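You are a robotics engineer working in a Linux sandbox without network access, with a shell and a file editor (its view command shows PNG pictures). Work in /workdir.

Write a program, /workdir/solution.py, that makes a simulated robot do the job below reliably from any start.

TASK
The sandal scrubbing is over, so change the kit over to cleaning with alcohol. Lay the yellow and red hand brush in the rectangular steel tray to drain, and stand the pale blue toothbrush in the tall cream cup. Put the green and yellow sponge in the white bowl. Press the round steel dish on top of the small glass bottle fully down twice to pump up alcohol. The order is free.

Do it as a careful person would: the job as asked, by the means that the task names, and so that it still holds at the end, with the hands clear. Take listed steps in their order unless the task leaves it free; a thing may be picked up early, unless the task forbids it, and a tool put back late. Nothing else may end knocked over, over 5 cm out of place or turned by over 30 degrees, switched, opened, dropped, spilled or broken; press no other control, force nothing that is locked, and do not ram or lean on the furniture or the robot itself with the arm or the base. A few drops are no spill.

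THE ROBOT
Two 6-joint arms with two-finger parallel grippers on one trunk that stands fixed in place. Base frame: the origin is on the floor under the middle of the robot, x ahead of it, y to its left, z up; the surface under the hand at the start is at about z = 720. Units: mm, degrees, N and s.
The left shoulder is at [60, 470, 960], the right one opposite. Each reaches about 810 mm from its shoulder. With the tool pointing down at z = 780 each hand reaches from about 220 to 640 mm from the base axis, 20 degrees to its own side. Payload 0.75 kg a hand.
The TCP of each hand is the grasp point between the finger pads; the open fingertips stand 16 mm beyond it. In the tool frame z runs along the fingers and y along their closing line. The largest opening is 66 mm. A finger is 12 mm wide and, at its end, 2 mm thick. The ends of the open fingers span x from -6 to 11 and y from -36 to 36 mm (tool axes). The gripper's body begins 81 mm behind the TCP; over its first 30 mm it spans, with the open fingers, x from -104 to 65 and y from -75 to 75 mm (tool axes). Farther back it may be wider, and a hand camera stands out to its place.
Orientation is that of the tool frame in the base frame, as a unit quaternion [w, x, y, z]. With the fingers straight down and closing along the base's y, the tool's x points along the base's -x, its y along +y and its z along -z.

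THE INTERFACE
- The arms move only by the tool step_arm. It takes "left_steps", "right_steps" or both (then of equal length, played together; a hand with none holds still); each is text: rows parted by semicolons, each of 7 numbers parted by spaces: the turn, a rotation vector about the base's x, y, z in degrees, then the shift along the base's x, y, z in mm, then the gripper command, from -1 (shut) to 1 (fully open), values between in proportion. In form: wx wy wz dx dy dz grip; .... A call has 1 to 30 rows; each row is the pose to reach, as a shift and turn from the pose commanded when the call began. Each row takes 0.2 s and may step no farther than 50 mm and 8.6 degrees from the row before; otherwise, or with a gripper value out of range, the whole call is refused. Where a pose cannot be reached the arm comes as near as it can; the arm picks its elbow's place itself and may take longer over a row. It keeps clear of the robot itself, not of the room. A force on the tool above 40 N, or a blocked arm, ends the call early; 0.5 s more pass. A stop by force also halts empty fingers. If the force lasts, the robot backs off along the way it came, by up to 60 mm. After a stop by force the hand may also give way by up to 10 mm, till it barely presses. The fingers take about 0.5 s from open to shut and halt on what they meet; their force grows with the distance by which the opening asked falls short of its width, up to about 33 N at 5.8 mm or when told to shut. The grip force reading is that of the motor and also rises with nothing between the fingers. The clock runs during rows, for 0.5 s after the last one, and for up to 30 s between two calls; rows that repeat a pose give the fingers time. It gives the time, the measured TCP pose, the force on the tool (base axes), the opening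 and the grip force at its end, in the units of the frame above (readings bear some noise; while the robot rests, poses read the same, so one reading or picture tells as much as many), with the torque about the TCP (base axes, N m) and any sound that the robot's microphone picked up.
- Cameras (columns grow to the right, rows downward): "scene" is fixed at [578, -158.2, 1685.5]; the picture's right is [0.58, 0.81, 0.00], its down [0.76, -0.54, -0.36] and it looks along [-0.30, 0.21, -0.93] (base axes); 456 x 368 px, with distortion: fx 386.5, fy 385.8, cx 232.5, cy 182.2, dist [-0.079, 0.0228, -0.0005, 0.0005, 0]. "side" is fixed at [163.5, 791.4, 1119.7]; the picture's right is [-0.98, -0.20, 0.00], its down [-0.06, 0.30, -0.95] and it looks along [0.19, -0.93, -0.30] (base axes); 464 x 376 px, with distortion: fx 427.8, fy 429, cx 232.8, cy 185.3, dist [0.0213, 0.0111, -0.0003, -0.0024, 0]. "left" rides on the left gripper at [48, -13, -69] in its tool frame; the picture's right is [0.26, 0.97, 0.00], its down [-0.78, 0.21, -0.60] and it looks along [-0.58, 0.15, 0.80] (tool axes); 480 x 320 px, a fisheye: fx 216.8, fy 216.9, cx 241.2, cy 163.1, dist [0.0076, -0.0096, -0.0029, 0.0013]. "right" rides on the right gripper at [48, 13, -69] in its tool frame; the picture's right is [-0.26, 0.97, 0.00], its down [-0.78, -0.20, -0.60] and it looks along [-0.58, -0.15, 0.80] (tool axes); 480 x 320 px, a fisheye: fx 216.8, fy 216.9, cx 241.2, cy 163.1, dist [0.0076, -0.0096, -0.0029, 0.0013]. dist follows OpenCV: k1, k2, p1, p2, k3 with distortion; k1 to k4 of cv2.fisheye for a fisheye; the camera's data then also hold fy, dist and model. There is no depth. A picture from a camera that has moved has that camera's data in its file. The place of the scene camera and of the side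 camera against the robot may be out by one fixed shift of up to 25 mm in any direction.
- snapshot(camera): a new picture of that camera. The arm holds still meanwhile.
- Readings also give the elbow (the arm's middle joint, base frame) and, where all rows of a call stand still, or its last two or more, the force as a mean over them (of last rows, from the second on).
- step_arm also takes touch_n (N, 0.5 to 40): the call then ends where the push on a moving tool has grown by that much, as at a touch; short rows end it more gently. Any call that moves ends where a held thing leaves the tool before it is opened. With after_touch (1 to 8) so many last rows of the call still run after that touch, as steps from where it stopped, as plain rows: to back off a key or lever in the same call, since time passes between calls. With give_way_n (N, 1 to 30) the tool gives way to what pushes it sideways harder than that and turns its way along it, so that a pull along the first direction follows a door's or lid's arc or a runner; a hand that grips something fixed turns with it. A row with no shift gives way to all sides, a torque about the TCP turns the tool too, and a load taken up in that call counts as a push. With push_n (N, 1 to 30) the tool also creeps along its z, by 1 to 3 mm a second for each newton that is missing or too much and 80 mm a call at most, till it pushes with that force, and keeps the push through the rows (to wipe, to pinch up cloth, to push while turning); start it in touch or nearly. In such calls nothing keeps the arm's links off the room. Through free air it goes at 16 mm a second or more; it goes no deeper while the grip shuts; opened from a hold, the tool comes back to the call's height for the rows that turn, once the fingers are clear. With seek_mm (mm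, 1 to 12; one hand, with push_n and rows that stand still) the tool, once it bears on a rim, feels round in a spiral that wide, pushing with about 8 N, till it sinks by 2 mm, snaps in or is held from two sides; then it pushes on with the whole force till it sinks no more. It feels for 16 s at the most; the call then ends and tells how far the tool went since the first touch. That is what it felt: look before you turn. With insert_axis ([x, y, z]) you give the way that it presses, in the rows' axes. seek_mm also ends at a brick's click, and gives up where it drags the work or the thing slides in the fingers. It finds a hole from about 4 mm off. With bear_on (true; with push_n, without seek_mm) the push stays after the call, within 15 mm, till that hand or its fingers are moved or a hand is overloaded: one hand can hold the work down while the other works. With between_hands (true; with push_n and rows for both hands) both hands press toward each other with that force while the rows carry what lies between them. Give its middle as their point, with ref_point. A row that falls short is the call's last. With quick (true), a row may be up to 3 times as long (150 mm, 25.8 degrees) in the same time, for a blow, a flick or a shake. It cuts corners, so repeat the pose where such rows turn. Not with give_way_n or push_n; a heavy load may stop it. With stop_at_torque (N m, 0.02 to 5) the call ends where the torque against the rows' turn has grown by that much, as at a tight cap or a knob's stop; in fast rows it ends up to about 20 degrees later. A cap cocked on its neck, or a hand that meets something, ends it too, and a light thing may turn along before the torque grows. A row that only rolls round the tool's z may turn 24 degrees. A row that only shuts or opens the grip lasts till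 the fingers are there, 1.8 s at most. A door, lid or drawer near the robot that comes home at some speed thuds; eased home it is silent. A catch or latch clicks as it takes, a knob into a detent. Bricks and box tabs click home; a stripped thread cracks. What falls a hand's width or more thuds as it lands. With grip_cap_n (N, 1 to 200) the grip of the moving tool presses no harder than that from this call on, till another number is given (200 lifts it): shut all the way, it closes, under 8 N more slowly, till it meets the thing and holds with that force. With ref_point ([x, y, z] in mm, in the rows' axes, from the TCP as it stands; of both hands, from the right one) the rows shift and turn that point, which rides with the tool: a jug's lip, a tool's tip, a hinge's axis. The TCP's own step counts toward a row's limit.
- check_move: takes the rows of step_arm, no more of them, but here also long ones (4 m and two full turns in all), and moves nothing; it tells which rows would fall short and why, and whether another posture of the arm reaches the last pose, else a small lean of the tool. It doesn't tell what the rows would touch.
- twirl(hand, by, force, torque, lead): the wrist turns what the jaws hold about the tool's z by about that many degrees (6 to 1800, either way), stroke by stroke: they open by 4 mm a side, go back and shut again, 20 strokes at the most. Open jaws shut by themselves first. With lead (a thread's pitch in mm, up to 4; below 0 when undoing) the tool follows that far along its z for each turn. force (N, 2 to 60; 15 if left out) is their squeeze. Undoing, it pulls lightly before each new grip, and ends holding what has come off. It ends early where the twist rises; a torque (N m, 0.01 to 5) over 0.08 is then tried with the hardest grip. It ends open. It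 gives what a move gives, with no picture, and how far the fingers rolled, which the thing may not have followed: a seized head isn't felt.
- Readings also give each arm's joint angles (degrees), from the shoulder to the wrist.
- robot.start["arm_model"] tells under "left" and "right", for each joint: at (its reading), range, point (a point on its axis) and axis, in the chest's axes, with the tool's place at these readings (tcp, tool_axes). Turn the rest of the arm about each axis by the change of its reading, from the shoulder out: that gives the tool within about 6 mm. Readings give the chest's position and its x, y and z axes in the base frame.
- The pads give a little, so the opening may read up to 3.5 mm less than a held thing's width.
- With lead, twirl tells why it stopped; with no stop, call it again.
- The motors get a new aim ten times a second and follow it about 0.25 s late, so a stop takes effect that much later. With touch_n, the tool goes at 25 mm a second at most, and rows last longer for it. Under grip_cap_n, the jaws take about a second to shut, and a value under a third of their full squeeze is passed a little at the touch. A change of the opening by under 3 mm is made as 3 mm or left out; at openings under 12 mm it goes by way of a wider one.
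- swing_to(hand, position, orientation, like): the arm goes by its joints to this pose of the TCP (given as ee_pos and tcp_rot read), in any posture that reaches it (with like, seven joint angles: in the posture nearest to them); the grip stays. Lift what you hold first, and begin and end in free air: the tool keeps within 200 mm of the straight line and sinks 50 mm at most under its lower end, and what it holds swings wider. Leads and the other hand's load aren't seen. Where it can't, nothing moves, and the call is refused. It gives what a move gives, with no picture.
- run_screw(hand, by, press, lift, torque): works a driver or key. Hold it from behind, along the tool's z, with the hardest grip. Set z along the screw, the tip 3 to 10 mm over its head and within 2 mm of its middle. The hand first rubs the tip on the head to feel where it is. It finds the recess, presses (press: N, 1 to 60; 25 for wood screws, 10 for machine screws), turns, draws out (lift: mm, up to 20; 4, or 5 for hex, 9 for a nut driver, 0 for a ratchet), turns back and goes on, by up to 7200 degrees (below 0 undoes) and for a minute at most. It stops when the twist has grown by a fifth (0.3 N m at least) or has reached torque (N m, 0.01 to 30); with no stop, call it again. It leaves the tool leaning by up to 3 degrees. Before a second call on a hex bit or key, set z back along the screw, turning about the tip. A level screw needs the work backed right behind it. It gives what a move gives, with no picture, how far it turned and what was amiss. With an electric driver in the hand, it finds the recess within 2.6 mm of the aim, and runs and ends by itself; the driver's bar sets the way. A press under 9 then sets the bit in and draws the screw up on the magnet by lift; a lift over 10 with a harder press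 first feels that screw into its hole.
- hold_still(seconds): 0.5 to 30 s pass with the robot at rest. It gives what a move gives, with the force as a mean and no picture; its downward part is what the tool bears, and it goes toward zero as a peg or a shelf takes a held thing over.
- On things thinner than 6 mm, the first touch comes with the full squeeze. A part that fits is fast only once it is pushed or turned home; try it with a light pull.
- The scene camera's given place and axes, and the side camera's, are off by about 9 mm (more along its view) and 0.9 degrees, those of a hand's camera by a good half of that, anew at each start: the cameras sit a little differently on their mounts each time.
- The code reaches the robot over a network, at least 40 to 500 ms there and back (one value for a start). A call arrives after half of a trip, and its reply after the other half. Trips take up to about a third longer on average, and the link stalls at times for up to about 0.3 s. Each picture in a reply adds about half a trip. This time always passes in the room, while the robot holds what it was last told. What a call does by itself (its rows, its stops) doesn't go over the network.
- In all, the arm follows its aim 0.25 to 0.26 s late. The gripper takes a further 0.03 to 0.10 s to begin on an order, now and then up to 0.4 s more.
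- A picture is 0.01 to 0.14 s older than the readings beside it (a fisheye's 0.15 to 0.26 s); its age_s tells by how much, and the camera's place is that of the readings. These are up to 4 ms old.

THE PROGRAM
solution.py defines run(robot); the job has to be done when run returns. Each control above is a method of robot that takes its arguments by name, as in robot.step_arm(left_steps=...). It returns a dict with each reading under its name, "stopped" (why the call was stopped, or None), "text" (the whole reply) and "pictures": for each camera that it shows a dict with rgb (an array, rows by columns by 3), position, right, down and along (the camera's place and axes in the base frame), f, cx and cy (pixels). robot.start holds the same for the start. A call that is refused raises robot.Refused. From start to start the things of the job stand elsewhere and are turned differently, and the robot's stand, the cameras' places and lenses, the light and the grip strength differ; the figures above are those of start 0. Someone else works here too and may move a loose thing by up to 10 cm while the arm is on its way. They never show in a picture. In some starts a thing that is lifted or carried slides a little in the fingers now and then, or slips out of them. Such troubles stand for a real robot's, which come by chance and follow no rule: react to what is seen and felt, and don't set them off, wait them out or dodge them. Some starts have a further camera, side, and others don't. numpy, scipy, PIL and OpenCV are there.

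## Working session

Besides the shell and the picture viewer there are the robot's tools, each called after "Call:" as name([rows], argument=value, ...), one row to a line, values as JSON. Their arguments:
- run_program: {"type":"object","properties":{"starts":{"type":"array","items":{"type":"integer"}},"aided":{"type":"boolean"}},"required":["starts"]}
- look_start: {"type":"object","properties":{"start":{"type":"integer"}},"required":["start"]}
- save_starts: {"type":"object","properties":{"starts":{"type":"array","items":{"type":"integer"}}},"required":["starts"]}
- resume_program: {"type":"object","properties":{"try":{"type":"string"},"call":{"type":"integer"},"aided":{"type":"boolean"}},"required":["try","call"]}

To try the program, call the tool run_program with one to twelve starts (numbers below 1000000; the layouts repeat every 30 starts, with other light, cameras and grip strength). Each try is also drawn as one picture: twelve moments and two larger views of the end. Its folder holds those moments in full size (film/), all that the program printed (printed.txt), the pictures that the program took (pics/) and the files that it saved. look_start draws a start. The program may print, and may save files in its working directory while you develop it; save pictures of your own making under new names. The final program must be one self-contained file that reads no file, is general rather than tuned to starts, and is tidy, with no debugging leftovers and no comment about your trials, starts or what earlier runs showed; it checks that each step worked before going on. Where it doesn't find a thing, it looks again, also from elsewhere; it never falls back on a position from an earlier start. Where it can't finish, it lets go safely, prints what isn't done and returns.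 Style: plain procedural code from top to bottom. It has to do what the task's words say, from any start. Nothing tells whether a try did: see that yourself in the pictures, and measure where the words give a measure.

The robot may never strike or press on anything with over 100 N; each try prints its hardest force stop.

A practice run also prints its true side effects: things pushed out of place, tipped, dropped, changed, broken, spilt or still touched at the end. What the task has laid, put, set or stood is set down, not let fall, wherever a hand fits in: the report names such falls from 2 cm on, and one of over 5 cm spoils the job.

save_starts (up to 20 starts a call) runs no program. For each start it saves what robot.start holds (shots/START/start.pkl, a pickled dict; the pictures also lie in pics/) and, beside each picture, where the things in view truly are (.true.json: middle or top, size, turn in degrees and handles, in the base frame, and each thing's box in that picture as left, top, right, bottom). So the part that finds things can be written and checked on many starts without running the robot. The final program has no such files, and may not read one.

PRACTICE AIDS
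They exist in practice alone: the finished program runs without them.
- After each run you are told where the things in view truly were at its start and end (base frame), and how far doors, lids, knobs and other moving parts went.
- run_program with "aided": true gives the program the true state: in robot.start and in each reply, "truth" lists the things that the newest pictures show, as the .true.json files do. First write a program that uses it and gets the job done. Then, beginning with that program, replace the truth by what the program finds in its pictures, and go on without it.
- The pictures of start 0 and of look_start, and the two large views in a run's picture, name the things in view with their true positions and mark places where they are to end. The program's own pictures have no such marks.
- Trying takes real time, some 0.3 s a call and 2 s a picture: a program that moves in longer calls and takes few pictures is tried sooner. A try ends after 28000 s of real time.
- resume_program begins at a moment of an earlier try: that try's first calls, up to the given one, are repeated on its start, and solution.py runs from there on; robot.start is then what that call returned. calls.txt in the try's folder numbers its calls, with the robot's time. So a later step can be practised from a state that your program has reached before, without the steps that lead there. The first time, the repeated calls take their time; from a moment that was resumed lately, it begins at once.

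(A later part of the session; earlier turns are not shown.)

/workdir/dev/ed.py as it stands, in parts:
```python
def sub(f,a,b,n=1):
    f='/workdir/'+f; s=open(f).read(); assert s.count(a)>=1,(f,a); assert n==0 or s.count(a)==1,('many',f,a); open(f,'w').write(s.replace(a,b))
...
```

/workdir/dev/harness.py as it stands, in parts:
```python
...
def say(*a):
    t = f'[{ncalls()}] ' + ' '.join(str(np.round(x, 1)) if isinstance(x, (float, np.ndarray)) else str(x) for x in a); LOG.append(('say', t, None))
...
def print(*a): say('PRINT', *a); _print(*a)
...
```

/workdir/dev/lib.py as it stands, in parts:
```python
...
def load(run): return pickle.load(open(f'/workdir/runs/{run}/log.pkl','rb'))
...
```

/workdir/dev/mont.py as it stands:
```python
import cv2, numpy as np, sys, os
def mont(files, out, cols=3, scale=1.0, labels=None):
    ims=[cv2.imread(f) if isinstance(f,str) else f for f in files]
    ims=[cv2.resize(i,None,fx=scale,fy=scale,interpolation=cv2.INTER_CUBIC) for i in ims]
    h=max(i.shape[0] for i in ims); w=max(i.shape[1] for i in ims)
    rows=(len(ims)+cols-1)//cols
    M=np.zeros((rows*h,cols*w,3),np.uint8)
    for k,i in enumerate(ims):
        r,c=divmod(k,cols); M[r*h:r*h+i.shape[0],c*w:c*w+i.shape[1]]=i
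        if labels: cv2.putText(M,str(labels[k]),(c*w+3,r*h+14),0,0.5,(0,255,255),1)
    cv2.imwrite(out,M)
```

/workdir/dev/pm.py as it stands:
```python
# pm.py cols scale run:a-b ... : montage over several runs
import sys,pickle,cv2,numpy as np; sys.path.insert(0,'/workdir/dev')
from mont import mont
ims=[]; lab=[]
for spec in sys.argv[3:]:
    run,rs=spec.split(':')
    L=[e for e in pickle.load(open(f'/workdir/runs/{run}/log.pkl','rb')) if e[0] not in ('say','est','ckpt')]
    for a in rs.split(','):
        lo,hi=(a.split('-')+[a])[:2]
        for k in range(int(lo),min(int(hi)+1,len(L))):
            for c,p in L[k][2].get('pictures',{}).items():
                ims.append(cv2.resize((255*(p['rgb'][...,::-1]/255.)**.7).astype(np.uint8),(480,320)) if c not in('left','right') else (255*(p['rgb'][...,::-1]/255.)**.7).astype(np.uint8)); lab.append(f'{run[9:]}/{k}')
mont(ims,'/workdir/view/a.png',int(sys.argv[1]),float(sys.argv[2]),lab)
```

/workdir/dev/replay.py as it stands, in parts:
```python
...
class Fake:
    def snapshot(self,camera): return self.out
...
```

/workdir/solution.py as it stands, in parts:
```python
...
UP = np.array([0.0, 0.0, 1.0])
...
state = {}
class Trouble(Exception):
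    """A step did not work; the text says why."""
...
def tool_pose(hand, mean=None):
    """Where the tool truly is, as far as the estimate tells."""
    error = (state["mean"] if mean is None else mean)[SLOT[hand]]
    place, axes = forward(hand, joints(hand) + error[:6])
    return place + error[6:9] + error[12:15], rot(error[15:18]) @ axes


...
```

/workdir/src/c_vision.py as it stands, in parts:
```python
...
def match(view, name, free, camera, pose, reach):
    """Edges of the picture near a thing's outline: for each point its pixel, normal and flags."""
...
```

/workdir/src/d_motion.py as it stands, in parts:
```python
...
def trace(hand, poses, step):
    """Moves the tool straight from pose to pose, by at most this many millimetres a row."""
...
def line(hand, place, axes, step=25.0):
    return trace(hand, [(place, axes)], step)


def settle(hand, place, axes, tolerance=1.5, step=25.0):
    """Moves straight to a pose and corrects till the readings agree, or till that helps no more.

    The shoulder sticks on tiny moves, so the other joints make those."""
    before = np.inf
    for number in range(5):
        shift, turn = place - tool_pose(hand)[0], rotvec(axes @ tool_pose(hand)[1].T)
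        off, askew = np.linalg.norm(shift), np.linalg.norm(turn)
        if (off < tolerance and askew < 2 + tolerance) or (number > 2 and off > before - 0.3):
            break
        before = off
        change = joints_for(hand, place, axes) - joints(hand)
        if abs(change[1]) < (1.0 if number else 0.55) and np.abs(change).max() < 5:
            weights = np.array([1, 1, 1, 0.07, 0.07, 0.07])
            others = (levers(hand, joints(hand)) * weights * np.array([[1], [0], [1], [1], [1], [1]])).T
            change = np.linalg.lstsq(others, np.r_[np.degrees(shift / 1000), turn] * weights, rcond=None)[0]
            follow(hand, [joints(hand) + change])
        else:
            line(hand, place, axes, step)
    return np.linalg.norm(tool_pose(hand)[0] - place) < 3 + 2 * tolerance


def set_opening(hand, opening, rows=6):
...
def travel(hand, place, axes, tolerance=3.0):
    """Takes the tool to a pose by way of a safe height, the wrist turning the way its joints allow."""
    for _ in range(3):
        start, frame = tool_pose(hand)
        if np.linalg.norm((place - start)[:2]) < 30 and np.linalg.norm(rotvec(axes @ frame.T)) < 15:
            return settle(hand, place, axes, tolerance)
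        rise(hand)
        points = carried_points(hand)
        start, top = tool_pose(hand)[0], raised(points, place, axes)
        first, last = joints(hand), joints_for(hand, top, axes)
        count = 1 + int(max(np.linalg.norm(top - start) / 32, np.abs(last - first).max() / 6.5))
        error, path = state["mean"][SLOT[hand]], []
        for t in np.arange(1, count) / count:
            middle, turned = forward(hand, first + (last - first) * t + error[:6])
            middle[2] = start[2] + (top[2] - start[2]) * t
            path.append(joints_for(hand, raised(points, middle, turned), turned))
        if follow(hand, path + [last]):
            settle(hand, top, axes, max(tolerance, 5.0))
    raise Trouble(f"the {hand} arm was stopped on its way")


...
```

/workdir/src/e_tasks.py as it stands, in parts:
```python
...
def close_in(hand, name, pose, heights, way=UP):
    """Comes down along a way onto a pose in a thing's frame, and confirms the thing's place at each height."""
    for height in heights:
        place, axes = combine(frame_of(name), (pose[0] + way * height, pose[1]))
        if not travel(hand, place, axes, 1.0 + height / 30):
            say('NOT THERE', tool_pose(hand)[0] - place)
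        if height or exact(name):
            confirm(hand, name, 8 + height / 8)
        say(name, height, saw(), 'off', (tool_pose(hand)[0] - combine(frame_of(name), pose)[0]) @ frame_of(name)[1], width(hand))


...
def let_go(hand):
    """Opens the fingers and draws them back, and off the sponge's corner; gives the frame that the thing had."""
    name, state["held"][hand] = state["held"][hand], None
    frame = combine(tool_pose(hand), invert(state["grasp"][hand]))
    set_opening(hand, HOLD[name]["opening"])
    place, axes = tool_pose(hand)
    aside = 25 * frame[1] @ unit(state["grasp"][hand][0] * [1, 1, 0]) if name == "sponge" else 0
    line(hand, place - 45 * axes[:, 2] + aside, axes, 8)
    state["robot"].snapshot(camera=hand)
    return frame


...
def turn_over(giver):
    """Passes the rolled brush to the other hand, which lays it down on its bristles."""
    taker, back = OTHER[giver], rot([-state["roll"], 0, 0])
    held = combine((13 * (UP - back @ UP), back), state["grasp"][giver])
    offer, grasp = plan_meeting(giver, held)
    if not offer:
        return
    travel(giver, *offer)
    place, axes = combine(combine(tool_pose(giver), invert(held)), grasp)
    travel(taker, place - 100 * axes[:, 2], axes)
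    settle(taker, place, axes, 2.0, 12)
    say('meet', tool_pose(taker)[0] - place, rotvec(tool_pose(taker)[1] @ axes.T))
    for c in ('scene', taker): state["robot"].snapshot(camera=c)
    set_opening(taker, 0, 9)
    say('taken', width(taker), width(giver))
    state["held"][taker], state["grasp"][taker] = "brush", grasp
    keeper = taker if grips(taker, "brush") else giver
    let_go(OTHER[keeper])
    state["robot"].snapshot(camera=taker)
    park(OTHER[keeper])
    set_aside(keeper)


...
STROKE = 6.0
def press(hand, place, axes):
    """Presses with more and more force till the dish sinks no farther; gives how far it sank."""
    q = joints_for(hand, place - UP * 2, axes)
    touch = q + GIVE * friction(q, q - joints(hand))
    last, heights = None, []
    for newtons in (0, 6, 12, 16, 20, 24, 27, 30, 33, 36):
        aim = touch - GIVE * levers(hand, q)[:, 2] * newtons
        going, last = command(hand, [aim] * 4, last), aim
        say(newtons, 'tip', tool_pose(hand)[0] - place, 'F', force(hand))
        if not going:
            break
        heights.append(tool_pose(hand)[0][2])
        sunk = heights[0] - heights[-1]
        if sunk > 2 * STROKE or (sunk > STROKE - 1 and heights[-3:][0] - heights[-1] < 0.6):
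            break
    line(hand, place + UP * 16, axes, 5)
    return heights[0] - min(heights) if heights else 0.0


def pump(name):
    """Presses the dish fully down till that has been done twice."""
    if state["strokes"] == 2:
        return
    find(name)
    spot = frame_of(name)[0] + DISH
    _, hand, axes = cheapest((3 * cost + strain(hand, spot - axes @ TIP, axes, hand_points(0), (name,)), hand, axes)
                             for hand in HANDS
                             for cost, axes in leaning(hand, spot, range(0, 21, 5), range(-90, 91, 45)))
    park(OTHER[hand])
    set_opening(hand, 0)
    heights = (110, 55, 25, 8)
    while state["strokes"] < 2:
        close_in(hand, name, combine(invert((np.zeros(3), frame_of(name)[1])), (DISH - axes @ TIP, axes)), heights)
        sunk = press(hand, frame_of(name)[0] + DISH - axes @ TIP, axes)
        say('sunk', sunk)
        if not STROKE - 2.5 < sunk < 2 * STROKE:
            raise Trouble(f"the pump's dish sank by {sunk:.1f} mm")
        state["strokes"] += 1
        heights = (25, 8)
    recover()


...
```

Call:
run_program(starts=[31,46,70,67], aided=true)

```text
start 31: the program ran to its end; ended at 158 s after 132 calls; force stops 3, the hardest at 40 N; side effects: none; picture: runs/032_start31/film.png
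truly, at the start (base frame, mm): yellow hand brush middle [331.0, 124.0, 732.0], turned -32.0 degrees; steel dish for used swabs middle [410.0, 310.0, 729.0], turned -144.0 degrees; pale blue toothbrush middle [323.0, -26.0, 727.0], turned -27.0 degrees; cream brush cup middle [505.0, 16.0, 768.0], turned 51.0 degrees; sponge middle [302.0, -220.0, 736.0]; white bowl middle [498.0, -184.0, 750.0], turned 93.0 degrees; steel pump dish middle [380.0, -340.0, 815.0], slid to -0.0 (shut 0.0, open 6.0); steel pump collar middle [380.0, -340.0, 768.0], turned -90.0 degrees; glass pump bottle middle [380.0, -340.0, 760.0], turned -90.0 degrees; nail brush middle [520.0, -350.0, 737.0], turned -90.0 degrees
truly, at the end (base frame, mm): yellow hand brush middle [331.0, 124.0, 732.0], turned -32.0 degrees; steel dish for used swabs middle [410.0, 310.0, 729.0], turned -144.0 degrees; pale blue toothbrush middle [323.0, -26.0, 727.0], turned -27.0 degrees; cream brush cup middle [505.0, 16.0, 768.0], turned 51.0 degrees; sponge middle [302.0, -220.0, 736.0]; white bowl middle [498.0, -184.0, 750.0], turned 93.0 degrees; steel pump dish middle [381.0, -340.0, 815.0], slid to -0.0 (shut 0.0, open 6.0); steel pump collar middle [381.0, -340.0, 768.0], turned -92.0 degrees; glass pump bottle middle [381.0, -340.0, 760.0], turned -92.0 degrees; nail brush middle [520.0, -350.0, 737.0], turned -90.0 degrees; white wipe middle [775.0, -341.0, 750.0], its own corners [[769.0, -263.0, 747.0], [708.0, -405.0, 721.0], [821.0, -429.0, 720.0], [794.0, -269.0, 744.0]], 58% lying open; yellow tape roll middle [780.0, -298.0, 735.0], turned -50.0 degrees
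truly, parts that move: steel pump dish slides from 0 (shut) to 6 (open) mm: -0 at the start, -0 to 6 on the way, -0 at the end
-0.0/6 0.5/12 1.8/15 2.5/20 3.4/24 4.4/28 5.1/28 5.7/31 6.0/35 2.8/38S | 7.6
0.1/9 1.7/14 2.5/18 3.2/22 4.1/27 4.7/27 5.5/31 5.9/32 6.0/36 | 6.4
0.0/7 2.0/14 3.1/18 3.9/22 4.4/26 5.2/30 5.8/32 6.0/36 2.4/39S | 6.8
-0.0/7 1.2/12 2.3/17 2.8/20 4.0/26 4.6/27 5.2/29 6.0/33 2.8/36S | 6.7

start 46: the program ran to its end; ended at 173 s after 125 calls; force stops 4, the hardest at 40 N; side effects: none; picture: runs/032_start46/film.png
truly, at the start (base frame, mm): yellow hand brush middle [340.0, 80.0, 732.0], turned 0.0 degrees; steel dish for used swabs middle [299.0, 305.0, 729.0], turned 86.0 degrees; pale blue toothbrush middle [417.0, 10.0, 727.0], turned 3.0 degrees; cream brush cup middle [461.0, 233.0, 768.0], turned -129.0 degrees; sponge middle [322.0, -92.0, 736.0]; white bowl middle [495.0, -95.0, 750.0], turned 111.0 degrees; steel pump dish middle [380.0, -340.0, 815.0], slid to -0.0 (shut 0.0, open 6.0); steel pump collar middle [380.0, -340.0, 768.0], turned -90.0 degrees; glass pump bottle middle [380.0, -340.0, 760.0], turned -90.0 degrees; nail brush middle [520.0, -350.0, 737.0], turned -90.0 degrees
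truly, at the end (base frame, mm): yellow hand brush middle [340.0, 80.0, 732.0], turned 0.0 degrees; steel dish for used swabs middle [299.0, 305.0, 729.0], turned 86.0 degrees; pale blue toothbrush middle [417.0, 10.0, 727.0], turned 3.0 degrees; cream brush cup middle [461.0, 233.0, 768.0], turned -129.0 degrees; sponge middle [322.0, -92.0, 736.0]; white bowl middle [495.0, -95.0, 750.0], turned 111.0 degrees; steel pump dish middle [382.0, -340.0, 815.0], slid to -0.0 (shut 0.0, open 6.0); steel pump collar middle [382.0, -340.0, 768.0], turned -91.0 degrees; glass pump bottle middle [382.0, -340.0, 760.0], turned -91.0 degrees; nail brush middle [520.0, -350.0, 737.0], turned -90.0 degrees; white wipe middle [775.0, -341.0, 750.0], its own corners [[770.0, -263.0, 747.0], [708.0, -405.0, 721.0], [822.0, -429.0, 720.0], [794.0, -269.0, 744.0]], 58% lying open; yellow tape roll middle [780.0, -298.0, 735.0], turned -50.0 degrees
truly, parts that move: steel pump dish slides from 0 (shut) to 6 (open) mm: -0 at the start, -0 to 6 on the way, -0 at the end
1.6/15 2.5/19 3.8/25 4.2/27 5.1/31 5.8/33 6.0/36 2.8/42S | 4.5
0.3/12 1.6/16 2.5/19 3.5/23 4.1/27 5.1/28 5.4/31 6.0/35 2.7/40S | 6.0
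0.8/12 1.8/15 2.7/20 3.3/22 4.3/28 5.0/31 5.6/31 2.6/37S | 5.3
0.6/10 2.0/14 3.3/22 4.0/26 4.6/27 5.4/31 6.0/34 6.0/38 2.8/9S | 6.0

start 70: the program ran to its end; ended at 161 s after 120 calls; force stops 0; side effects: none; picture: runs/032_start70/film.png
truly, at the start (base frame, mm): yellow hand brush middle [261.0, 106.0, 732.0], turned 86.0 degrees; steel dish for used swabs middle [316.0, 250.0, 729.0], turned -179.0 degrees; pale blue toothbrush middle [326.0, 5.0, 727.0], turned -94.0 degrees; cream brush cup middle [463.0, 174.0, 768.0], turned -136.0 degrees; sponge middle [283.0, -219.0, 736.0]; white bowl middle [452.0, -87.0, 750.0], turned -95.0 degrees; steel pump dish middle [380.0, -340.0, 815.0], slid to -0.0 (shut 0.0, open 6.0); steel pump collar middle [380.0, -340.0, 768.0], turned -90.0 degrees; glass pump bottle middle [380.0, -340.0, 760.0], turned -90.0 degrees
truly, at the end (base frame, mm): yellow hand brush middle [261.0, 106.0, 732.0], turned 86.0 degrees; steel dish for used swabs middle [316.0, 250.0, 729.0], turned -179.0 degrees; pale blue toothbrush middle [326.0, 5.0, 727.0], turned -94.0 degrees; cream brush cup middle [463.0, 174.0, 768.0], turned -136.0 degrees; sponge middle [283.0, -219.0, 736.0]; white bowl middle [452.0, -87.0, 750.0], turned -95.0 degrees; steel pump dish middle [379.0, -341.0, 815.0], slid to -0.0 (shut 0.0, open 6.0); steel pump collar middle [379.0, -341.0, 768.0], turned -91.0 degrees; glass pump bottle middle [379.0, -341.0, 760.0], turned -91.0 degrees; nail brush middle [520.0, -350.0, 737.0], turned -90.0 degrees; white wipe middle [775.0, -341.0, 750.0], its own corners [[769.0, -263.0, 747.0], [708.0, -405.0, 721.0], [821.0, -429.0, 720.0], [794.0, -269.0, 744.0]], 58% lying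 open; yellow tape roll middle [780.0, -298.0, 735.0], turned -50.0 degrees
truly, parts that move: steel pump dish slides from 0 (shut) to 6 (open) mm: -0 at the start, -0 to 6 on the way, -0 at the end
0.4/10 1.9/15 3.1/18 4.1/22 5.1/24 5.8/27 6.0/29 6.0/35 | 5.7
0.1/9 1.6/13 3.5/18 4.2/21 5.1/25 6.0/29 6.0/33 6.0/35 | 6.2
-0.0/6 0.7/12 2.6/14 3.4/18 4.7/23 5.5/25 6.0/29 6.0/34 6.0/35 | 6.3
0.3/9 1.3/13 3.2/19 4.3/23 5.1/24 6.0/29 6.0/32 6.0/37 | 6.3

start 67: the program ran to its end; ended at 150 s after 106 calls; force stops 0; side effects: none; picture: runs/032_start67/film.png
truly, at the start (base frame, mm): yellow hand brush middle [314.0, 162.0, 732.0], turned -144.0 degrees; steel dish for used swabs middle [295.0, 334.0, 729.0], turned -2.0 degrees; pale blue toothbrush middle [372.0, 72.0, 727.0], turned 7.0 degrees; cream brush cup middle [504.0, 201.0, 768.0], turned -122.0 degrees; sponge middle [323.0, -130.0, 736.0]; white bowl middle [461.0, -82.0, 750.0], turned 94.0 degrees; steel pump dish middle [380.0, -290.0, 815.0], slid to -0.0 (shut 0.0, open 6.0); steel pump collar middle [380.0, -290.0, 768.0], turned -90.0 degrees; glass pump bottle middle [380.0, -290.0, 760.0], turned -90.0 degrees
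truly, at the end (base frame, mm): yellow hand brush middle [314.0, 162.0, 732.0], turned -144.0 degrees; steel dish for used swabs middle [295.0, 334.0, 729.0], turned -2.0 degrees; pale blue toothbrush middle [372.0, 72.0, 727.0], turned 7.0 degrees; cream brush cup middle [504.0, 201.0, 768.0], turned -122.0 degrees; sponge middle [323.0, -130.0, 736.0]; white bowl middle [461.0, -82.0, 750.0], turned 94.0 degrees; steel pump dish middle [379.0, -291.0, 815.0], slid to -0.0 (shut 0.0, open 6.0); steel pump collar middle [379.0, -291.0, 768.0], turned -91.0 degrees; glass pump bottle middle [379.0, -291.0, 760.0], turned -91.0 degrees; nail brush middle [520.0, -300.0, 737.0], turned -90.0 degrees; white wipe middle [775.0, -291.0, 750.0], its own corners [[770.0, -213.0, 747.0], [708.0, -355.0, 721.0], [822.0, -379.0, 720.0], [794.0, -219.0, 744.0]], 58% lying open; yellow tape roll middle [780.0, -248.0, 735.0], turned -50.0 degrees
truly, parts that move: steel pump dish slides from 0 (shut) to 6 (open) mm: -0 at the start, -0 to 6 on the way, -0 at the end
0.1/6 2.0/11 4.4/16 5.8/19 6.0/24 6.0/29 6.0/37 | 6.5
0.5/8 2.4/12 4.3/16 6.0/19 6.0/24 6.0/28 | 6.1
0.6/7 2.2/10 4.1/15 5.7/17 6.0/23 6.0/31 | 6.1
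0.2/8 2.0/11 4.3/15 5.6/19 6.0/25 6.0/29 6.0/32 | 6.6
```

```bash
cd /workdir && python3 - <<'E'
import pickle,glob,re,numpy as np,collections
D=collections.defaultdict(list)
for r in sorted(glob.glob('/workdir/runs/02[089]*')+glob.glob('/workdir/runs/03[01]*')):
    L=pickle.load(open(r+'/log.pkl','rb'))
    for i,e in enumerate(L):
        if e[0]=='say':
            m=re.match(r'\[\d+\] (\w+) ([\d.]+) \S* off \[(.*?)\]',e[1])
            if m:
                v=np.array(m[3].split(),float); h=float(m[2])
                if h==0: D[m[1]].append(np.linalg.norm(v))
            if 'NOT THERE' in e[1]: print(r[-11:],e[1],next(f[1] for f in L[i+1:] if f[0]=='say')[:80])
for k,v in D.items(): print(k,len(v),np.round(np.sort(v)[[len(v)//2,-3,-2,-1]],1))
E
```

```text
020_start18 [153] NOT THERE [ 6.4 -3.5  9.3] [154] PRINT the tray is not where it was
020_start18 [168] NOT THERE [ 8.6 -5.7  9.1] [169] tray 0 True off [ 0.6 -9.9  9.1] 23.9
020_start33 [169] NOT THERE [ 5.9 -0.6  7.6] [170] toothbrush 0 True off [ 2.1 -5.3  7.3] 29.9
028_start46 [209] NOT THERE [ 5.2 -0.   3.3] [210] tray 0 True off [ 0.3 -5.5  3.9] 21.6
029_start65 [144] NOT THERE [ 4.8 -2.7  8.3] [145] toothbrush 0 True off [ 3.9 -4.   8.3] 29.6
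sponge 34 [1.2 2.7 2.7 2.9]
bowl 28 [1.1 2.2 2.3 2.3]
brush 85 [1.  3.5 3.6 4. ]
tray 37 [ 0.9  3.2  6.7 13.5]
toothbrush 32 [ 1.7  4.3  9.3 10. ]
cup 26 [1.1 1.6 1.8 2.1]
```

```bash
cd /workdir && python3 - <<'E'
import pickle,numpy as np
for run,a,b in (('029_start65',136,148),('020_start33',162,173),('020_start18',161,170)):
    LL=pickle.load(open(f'runs/{run}/log.pkl','rb')); k=0; print(run)
    for e in LL:
        if e[0] not in ('say','est','ckpt','start'): k+=1
        if not a<=k<=b: continue
        if e[0]=='say': print('   ',e[1][:110])
        elif e[0]=='step_arm':
            h='left' if 'left_steps' in e[1] else 'right'; r=e[2]
            print(k,h,r[h+'_ee_pos'],r[h+'_joint angles'],r.get(h+'_mean force',r[h+'_ft_force']),r[h+'_width'],[l[:150] for l in r['text'].split('\n') if 'short' in l or 'reach' in l or 'near' in l])
E
```

```text
029_start65
136 left [396.1, 91.8, 847.7] [39.7, 46.2, 0.0, 62.6, 22.7, 84.6, 55.2] [-4.6, 3.7, 2.2] 29.6 []
    [137] toothbrush 110 True off [  1.2  -0.7 109.3] 29.6
138 left [393.6, 93.0, 799.3] [39.6, 50.0, 0.0, 65.4, 23.3, 78.6, 52.1] [3.8, -3.0, 3.5] 29.6 []
    [139] toothbrush 60 True off [-1.   1.8 61. ] 29.6
140 left [395.2, 91.5, 775.0] [39.7, 52.7, 0.0, 65.0, 23.3, 76.3, 51.9] [-12.7, 10.8, 5.1] 29.6 []
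    [141] toothbrush 36 True off [-0.2 -0.2 36.7] 29.6
142 left [396.0, 90.9, 743.3] [39.8, 56.3, 0.0, 64.4, 23.6, 73.1, 50.4] [-9.9, 8.6, 3.9] 29.6 []
143 left [396.5, 90.6, 741.4] [39.7, 56.1, 0.0, 65.3, 24.1, 71.8, 50.3] [14.8, -11.3, 4.9] 29.9 []
144 left [400.4, 89.1, 746.5] [39.7, 56.2, 0.0, 63.7, 23.3, 73.1, 50.3] [-11.8, 8.7, 3.7] 29.6 []
    [144] NOT THERE [ 4.8 -2.7  8.3]
    [145] toothbrush 0 True off [ 3.9 -4.   8.3] 29.6
146 left [400.9, 88.7, 746.5] [39.7, 56.2, 0.0, 63.7, 23.3, 73.0, 50.3] [5.88, -3.69, 1.63] 7.8 []
    [146] width 7.8 33.0
147 left [402.5, 87.9, 864.8] [39.7, 45.8, 0.0, 59.7, 22.3, 86.6, 55.2] [-7.2, 4.9, -5.8] 7.8 []
    [147] width 7.8 33.3
    [147] rest 4.2 [18.9  0.  93.3] [  0. -70.   0.]
020_start33
162 left [359.5, 82.9, 791.5] [40.6, 37.7, 0.0, 93.3, 40.6, 49.3, 75.1] [-6.3, 5.7, 3.4] 29.9 []
163 left [361.3, 82.1, 788.6] [40.8, 37.7, 0.0, 93.9, 40.8, 47.6, 75.0] [5.4, -4.4, 1.3] 29.9 []
    [164] toothbrush 60 True off [-0.   0.1 60. ] 29.9
165 left [360.6, 82.4, 765.5] [40.5, 41.2, 0.0, 92.9, 42.7, 47.1, 72.4] [-13.0, 9.5, 4.0] 29.9 []
    [166] toothbrush 36 True off [ 0.4  0.5 37. ] 29.9
167 left [360.1, 82.6, 732.9] [40.5, 45.7, 0.0, 92.2, 45.4, 44.7, 68.7] [-11.8, 12.5, 10.2] 30.6 []
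168 left [360.6, 82.1, 733.1] [40.7, 45.3, 0.0, 92.8, 45.7, 43.4, 68.3] [2.7, 4.7, 7.1] 32.0 []
169 left [366.3, 80.7, 736.4] [40.3, 45.3, 0.0, 91.9, 45.5, 43.8, 68.5] [-13.6, 9.7, 5.5] 29.9 []
    [169] NOT THERE [ 5.9 -0.6  7.6]
    [170] toothbrush 0 True off [ 2.1 -5.3  7.3] 29.9
171 left [366.6, 80.8, 736.8] [40.3, 45.4, 0.0, 91.7, 45.3, 44.0, 68.6] [-11.16, 8.31, 2.61] 8.6 []
    [171] width 8.6 22.3
172 left [370.0, 81.4, 849.7] [40.2, 31.7, 0.0, 91.0, 36.5, 54.7, 82.1] [6.8, -5.5, -5.4] 8.6 []
    [172] width 8.6 22.0
    [172] rest 2.9 [18.9  0.  93.3] [  0. -70.   0.]
020_start18
161 left [299.7, 311.7, 873.1] [34.1, -0.7, 0.0, 129.5, -1.1, 51.9, 86.3] [10.4, -5.5, -3.1] 23.9 []
162 left [296.3, 309.4, 779.8] [33.9, 14.5, 0.0, 134.1, 0.8, 32.3, 83.6] [-3.1, 1.4, 4.9] 23.9 []
    [163] tray 33 True off [ 0.8 -1.2 33.3] 23.9
164 left [293.4, 309.1, 755.9] [34.0, 19.0, 0.0, 134.7, 2.1, 27.4, 82.0] [-1.6, 2.2, 6.1] 23.9 []
    [165] tray 9.0 True off [0.9 0.9 9.2] 23.9
166 left [295.9, 306.4, 755.6] [34.0, 19.0, 0.0, 134.7, 2.4, 26.2, 81.7] [-3.0, 8.2, 35.5] 23.9 []
167 left [301.5, 301.5, 755.8] [34.3, 19.3, 0.0, 134.1, 2.2, 25.4, 82.1] [-3.9, 3.7, 6.1] 23.9 []
168 left [301.7, 301.5, 755.7] [34.2, 19.3, 0.0, 134.1, 2.3, 25.3, 82.2] [-0.8, 0.8, 22.9] 23.9 []
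    [168] NOT THERE [ 8.6 -5.7  9.1]
    [169] tray 0 True off [ 0.6 -9.9  9.1] 23.9
170 left [297.7, 303.9, 750.7] [34.2, 20.2, 0.0, 134.1, 2.4, 25.5, 82.2] [1.85, -1.43, -1.27] 51.9 []
```

```bash
cd /workdir && python3 dev/pm.py 4 0.8 029_start65:125-148 020_start33:160-172
```

```text
(no output)
```

View /workdir/view/a.png

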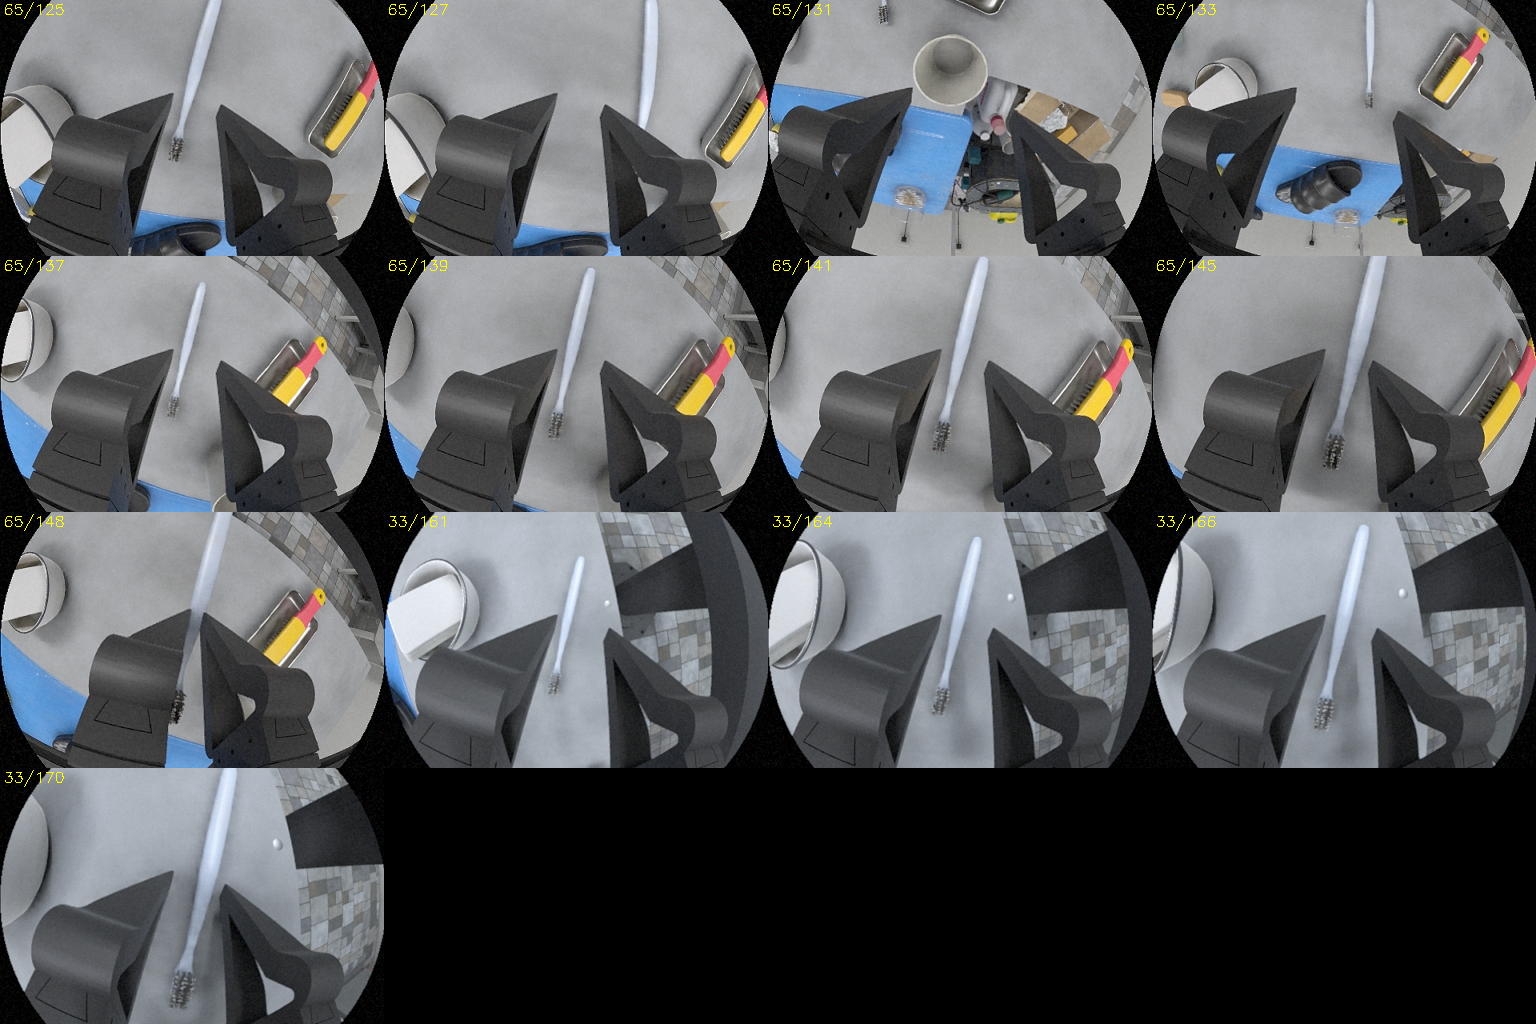

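```bash
cd /workdir && python3 - <<'E'
import sys; sys.path.insert(0,'dev')
from ed import *
sub('src/d_motion.py','''    The shoulder sticks on tiny moves, so the other joints make those."""''','''    The shoulder sticks on tiny moves, so the other joints make those, or else the tool takes a run-up."""''')
sub('src/d_motion.py','''        else:
            line(hand, place, axes, step)
    return np.linalg.norm(tool_pose(hand)[0] - place) < 3 + 2 * tolerance
''','''        elif number and off < 10:
            trace(hand, [(place + 15 * UP, axes), (place, axes)], 8)
        else:
            line(hand, place, axes, step)
''')
sub('src/d_motion.py','            return settle(hand, place, axes, tolerance)\n','            settle(hand, place, axes, tolerance)\n            return\n')
sub('src/e_tasks.py','''        if not travel(hand, place, axes, 1.0 + height / 30):
            say('NOT THERE', tool_pose(hand)[0] - place)
''','''        travel(hand, place, axes, 1.0 + height / 30)
        if np.linalg.norm(tool_pose(hand)[0] - place) > 15 + height / 5:
            raise Trouble(f"the {hand} hand did not get to the {name}")
''')
sub('src/e_tasks.py','place - UP * 2, axes)','place - UP, axes)')
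sub('src/e_tasks.py','if not STROKE - 2.5 < sunk','if not STROKE / 2 < sunk')
sub('src/e_tasks.py','''    state["robot"].snapshot(camera=hand)
    return frame''','''    return frame''')
sub('src/e_tasks.py','''    for c in ('scene', taker): state["robot"].snapshot(camera=c)
''','')
sub('src/e_tasks.py','''    state["robot"].snapshot(camera=taker)
''','')
E
cat > dev/build.sh <<'E'
#!/bin/bash
# usage: build.sh [experiment file] | build.sh final
cd /workdir
if [ "$1" = final ]; then cat src/[a-z]_*.py | grep -v -E '^\s*(say|ckpt)\(' > solution.py; else cat src/[a-z]_*.py dev/harness.py $1 > solution.py; fi
python3 -m py_compile solution.py && rm -rf __pycache__
E
cat >> dev/harness.py <<'E'
_let_go = let_go
def let_go(hand):
    out = _let_go(hand); state['robot'].snapshot(camera=hand); return out
E
dev/build.sh final; awk 'length>120{print FILENAME": "FNR": "length}' solution.py; wc solution.py; python3 -m pyflakes solution.py 2>&1 | head; dev/build.sh
```

```text
solution.py: 169: 124
solution.py: 176: 121
solution.py: 181: 129
solution.py: 222: 156
solution.py: 636: 122
solution.py: 1017: 122
 1324  8321 64418 solution.py
python3.13: No module named pyflakes
```

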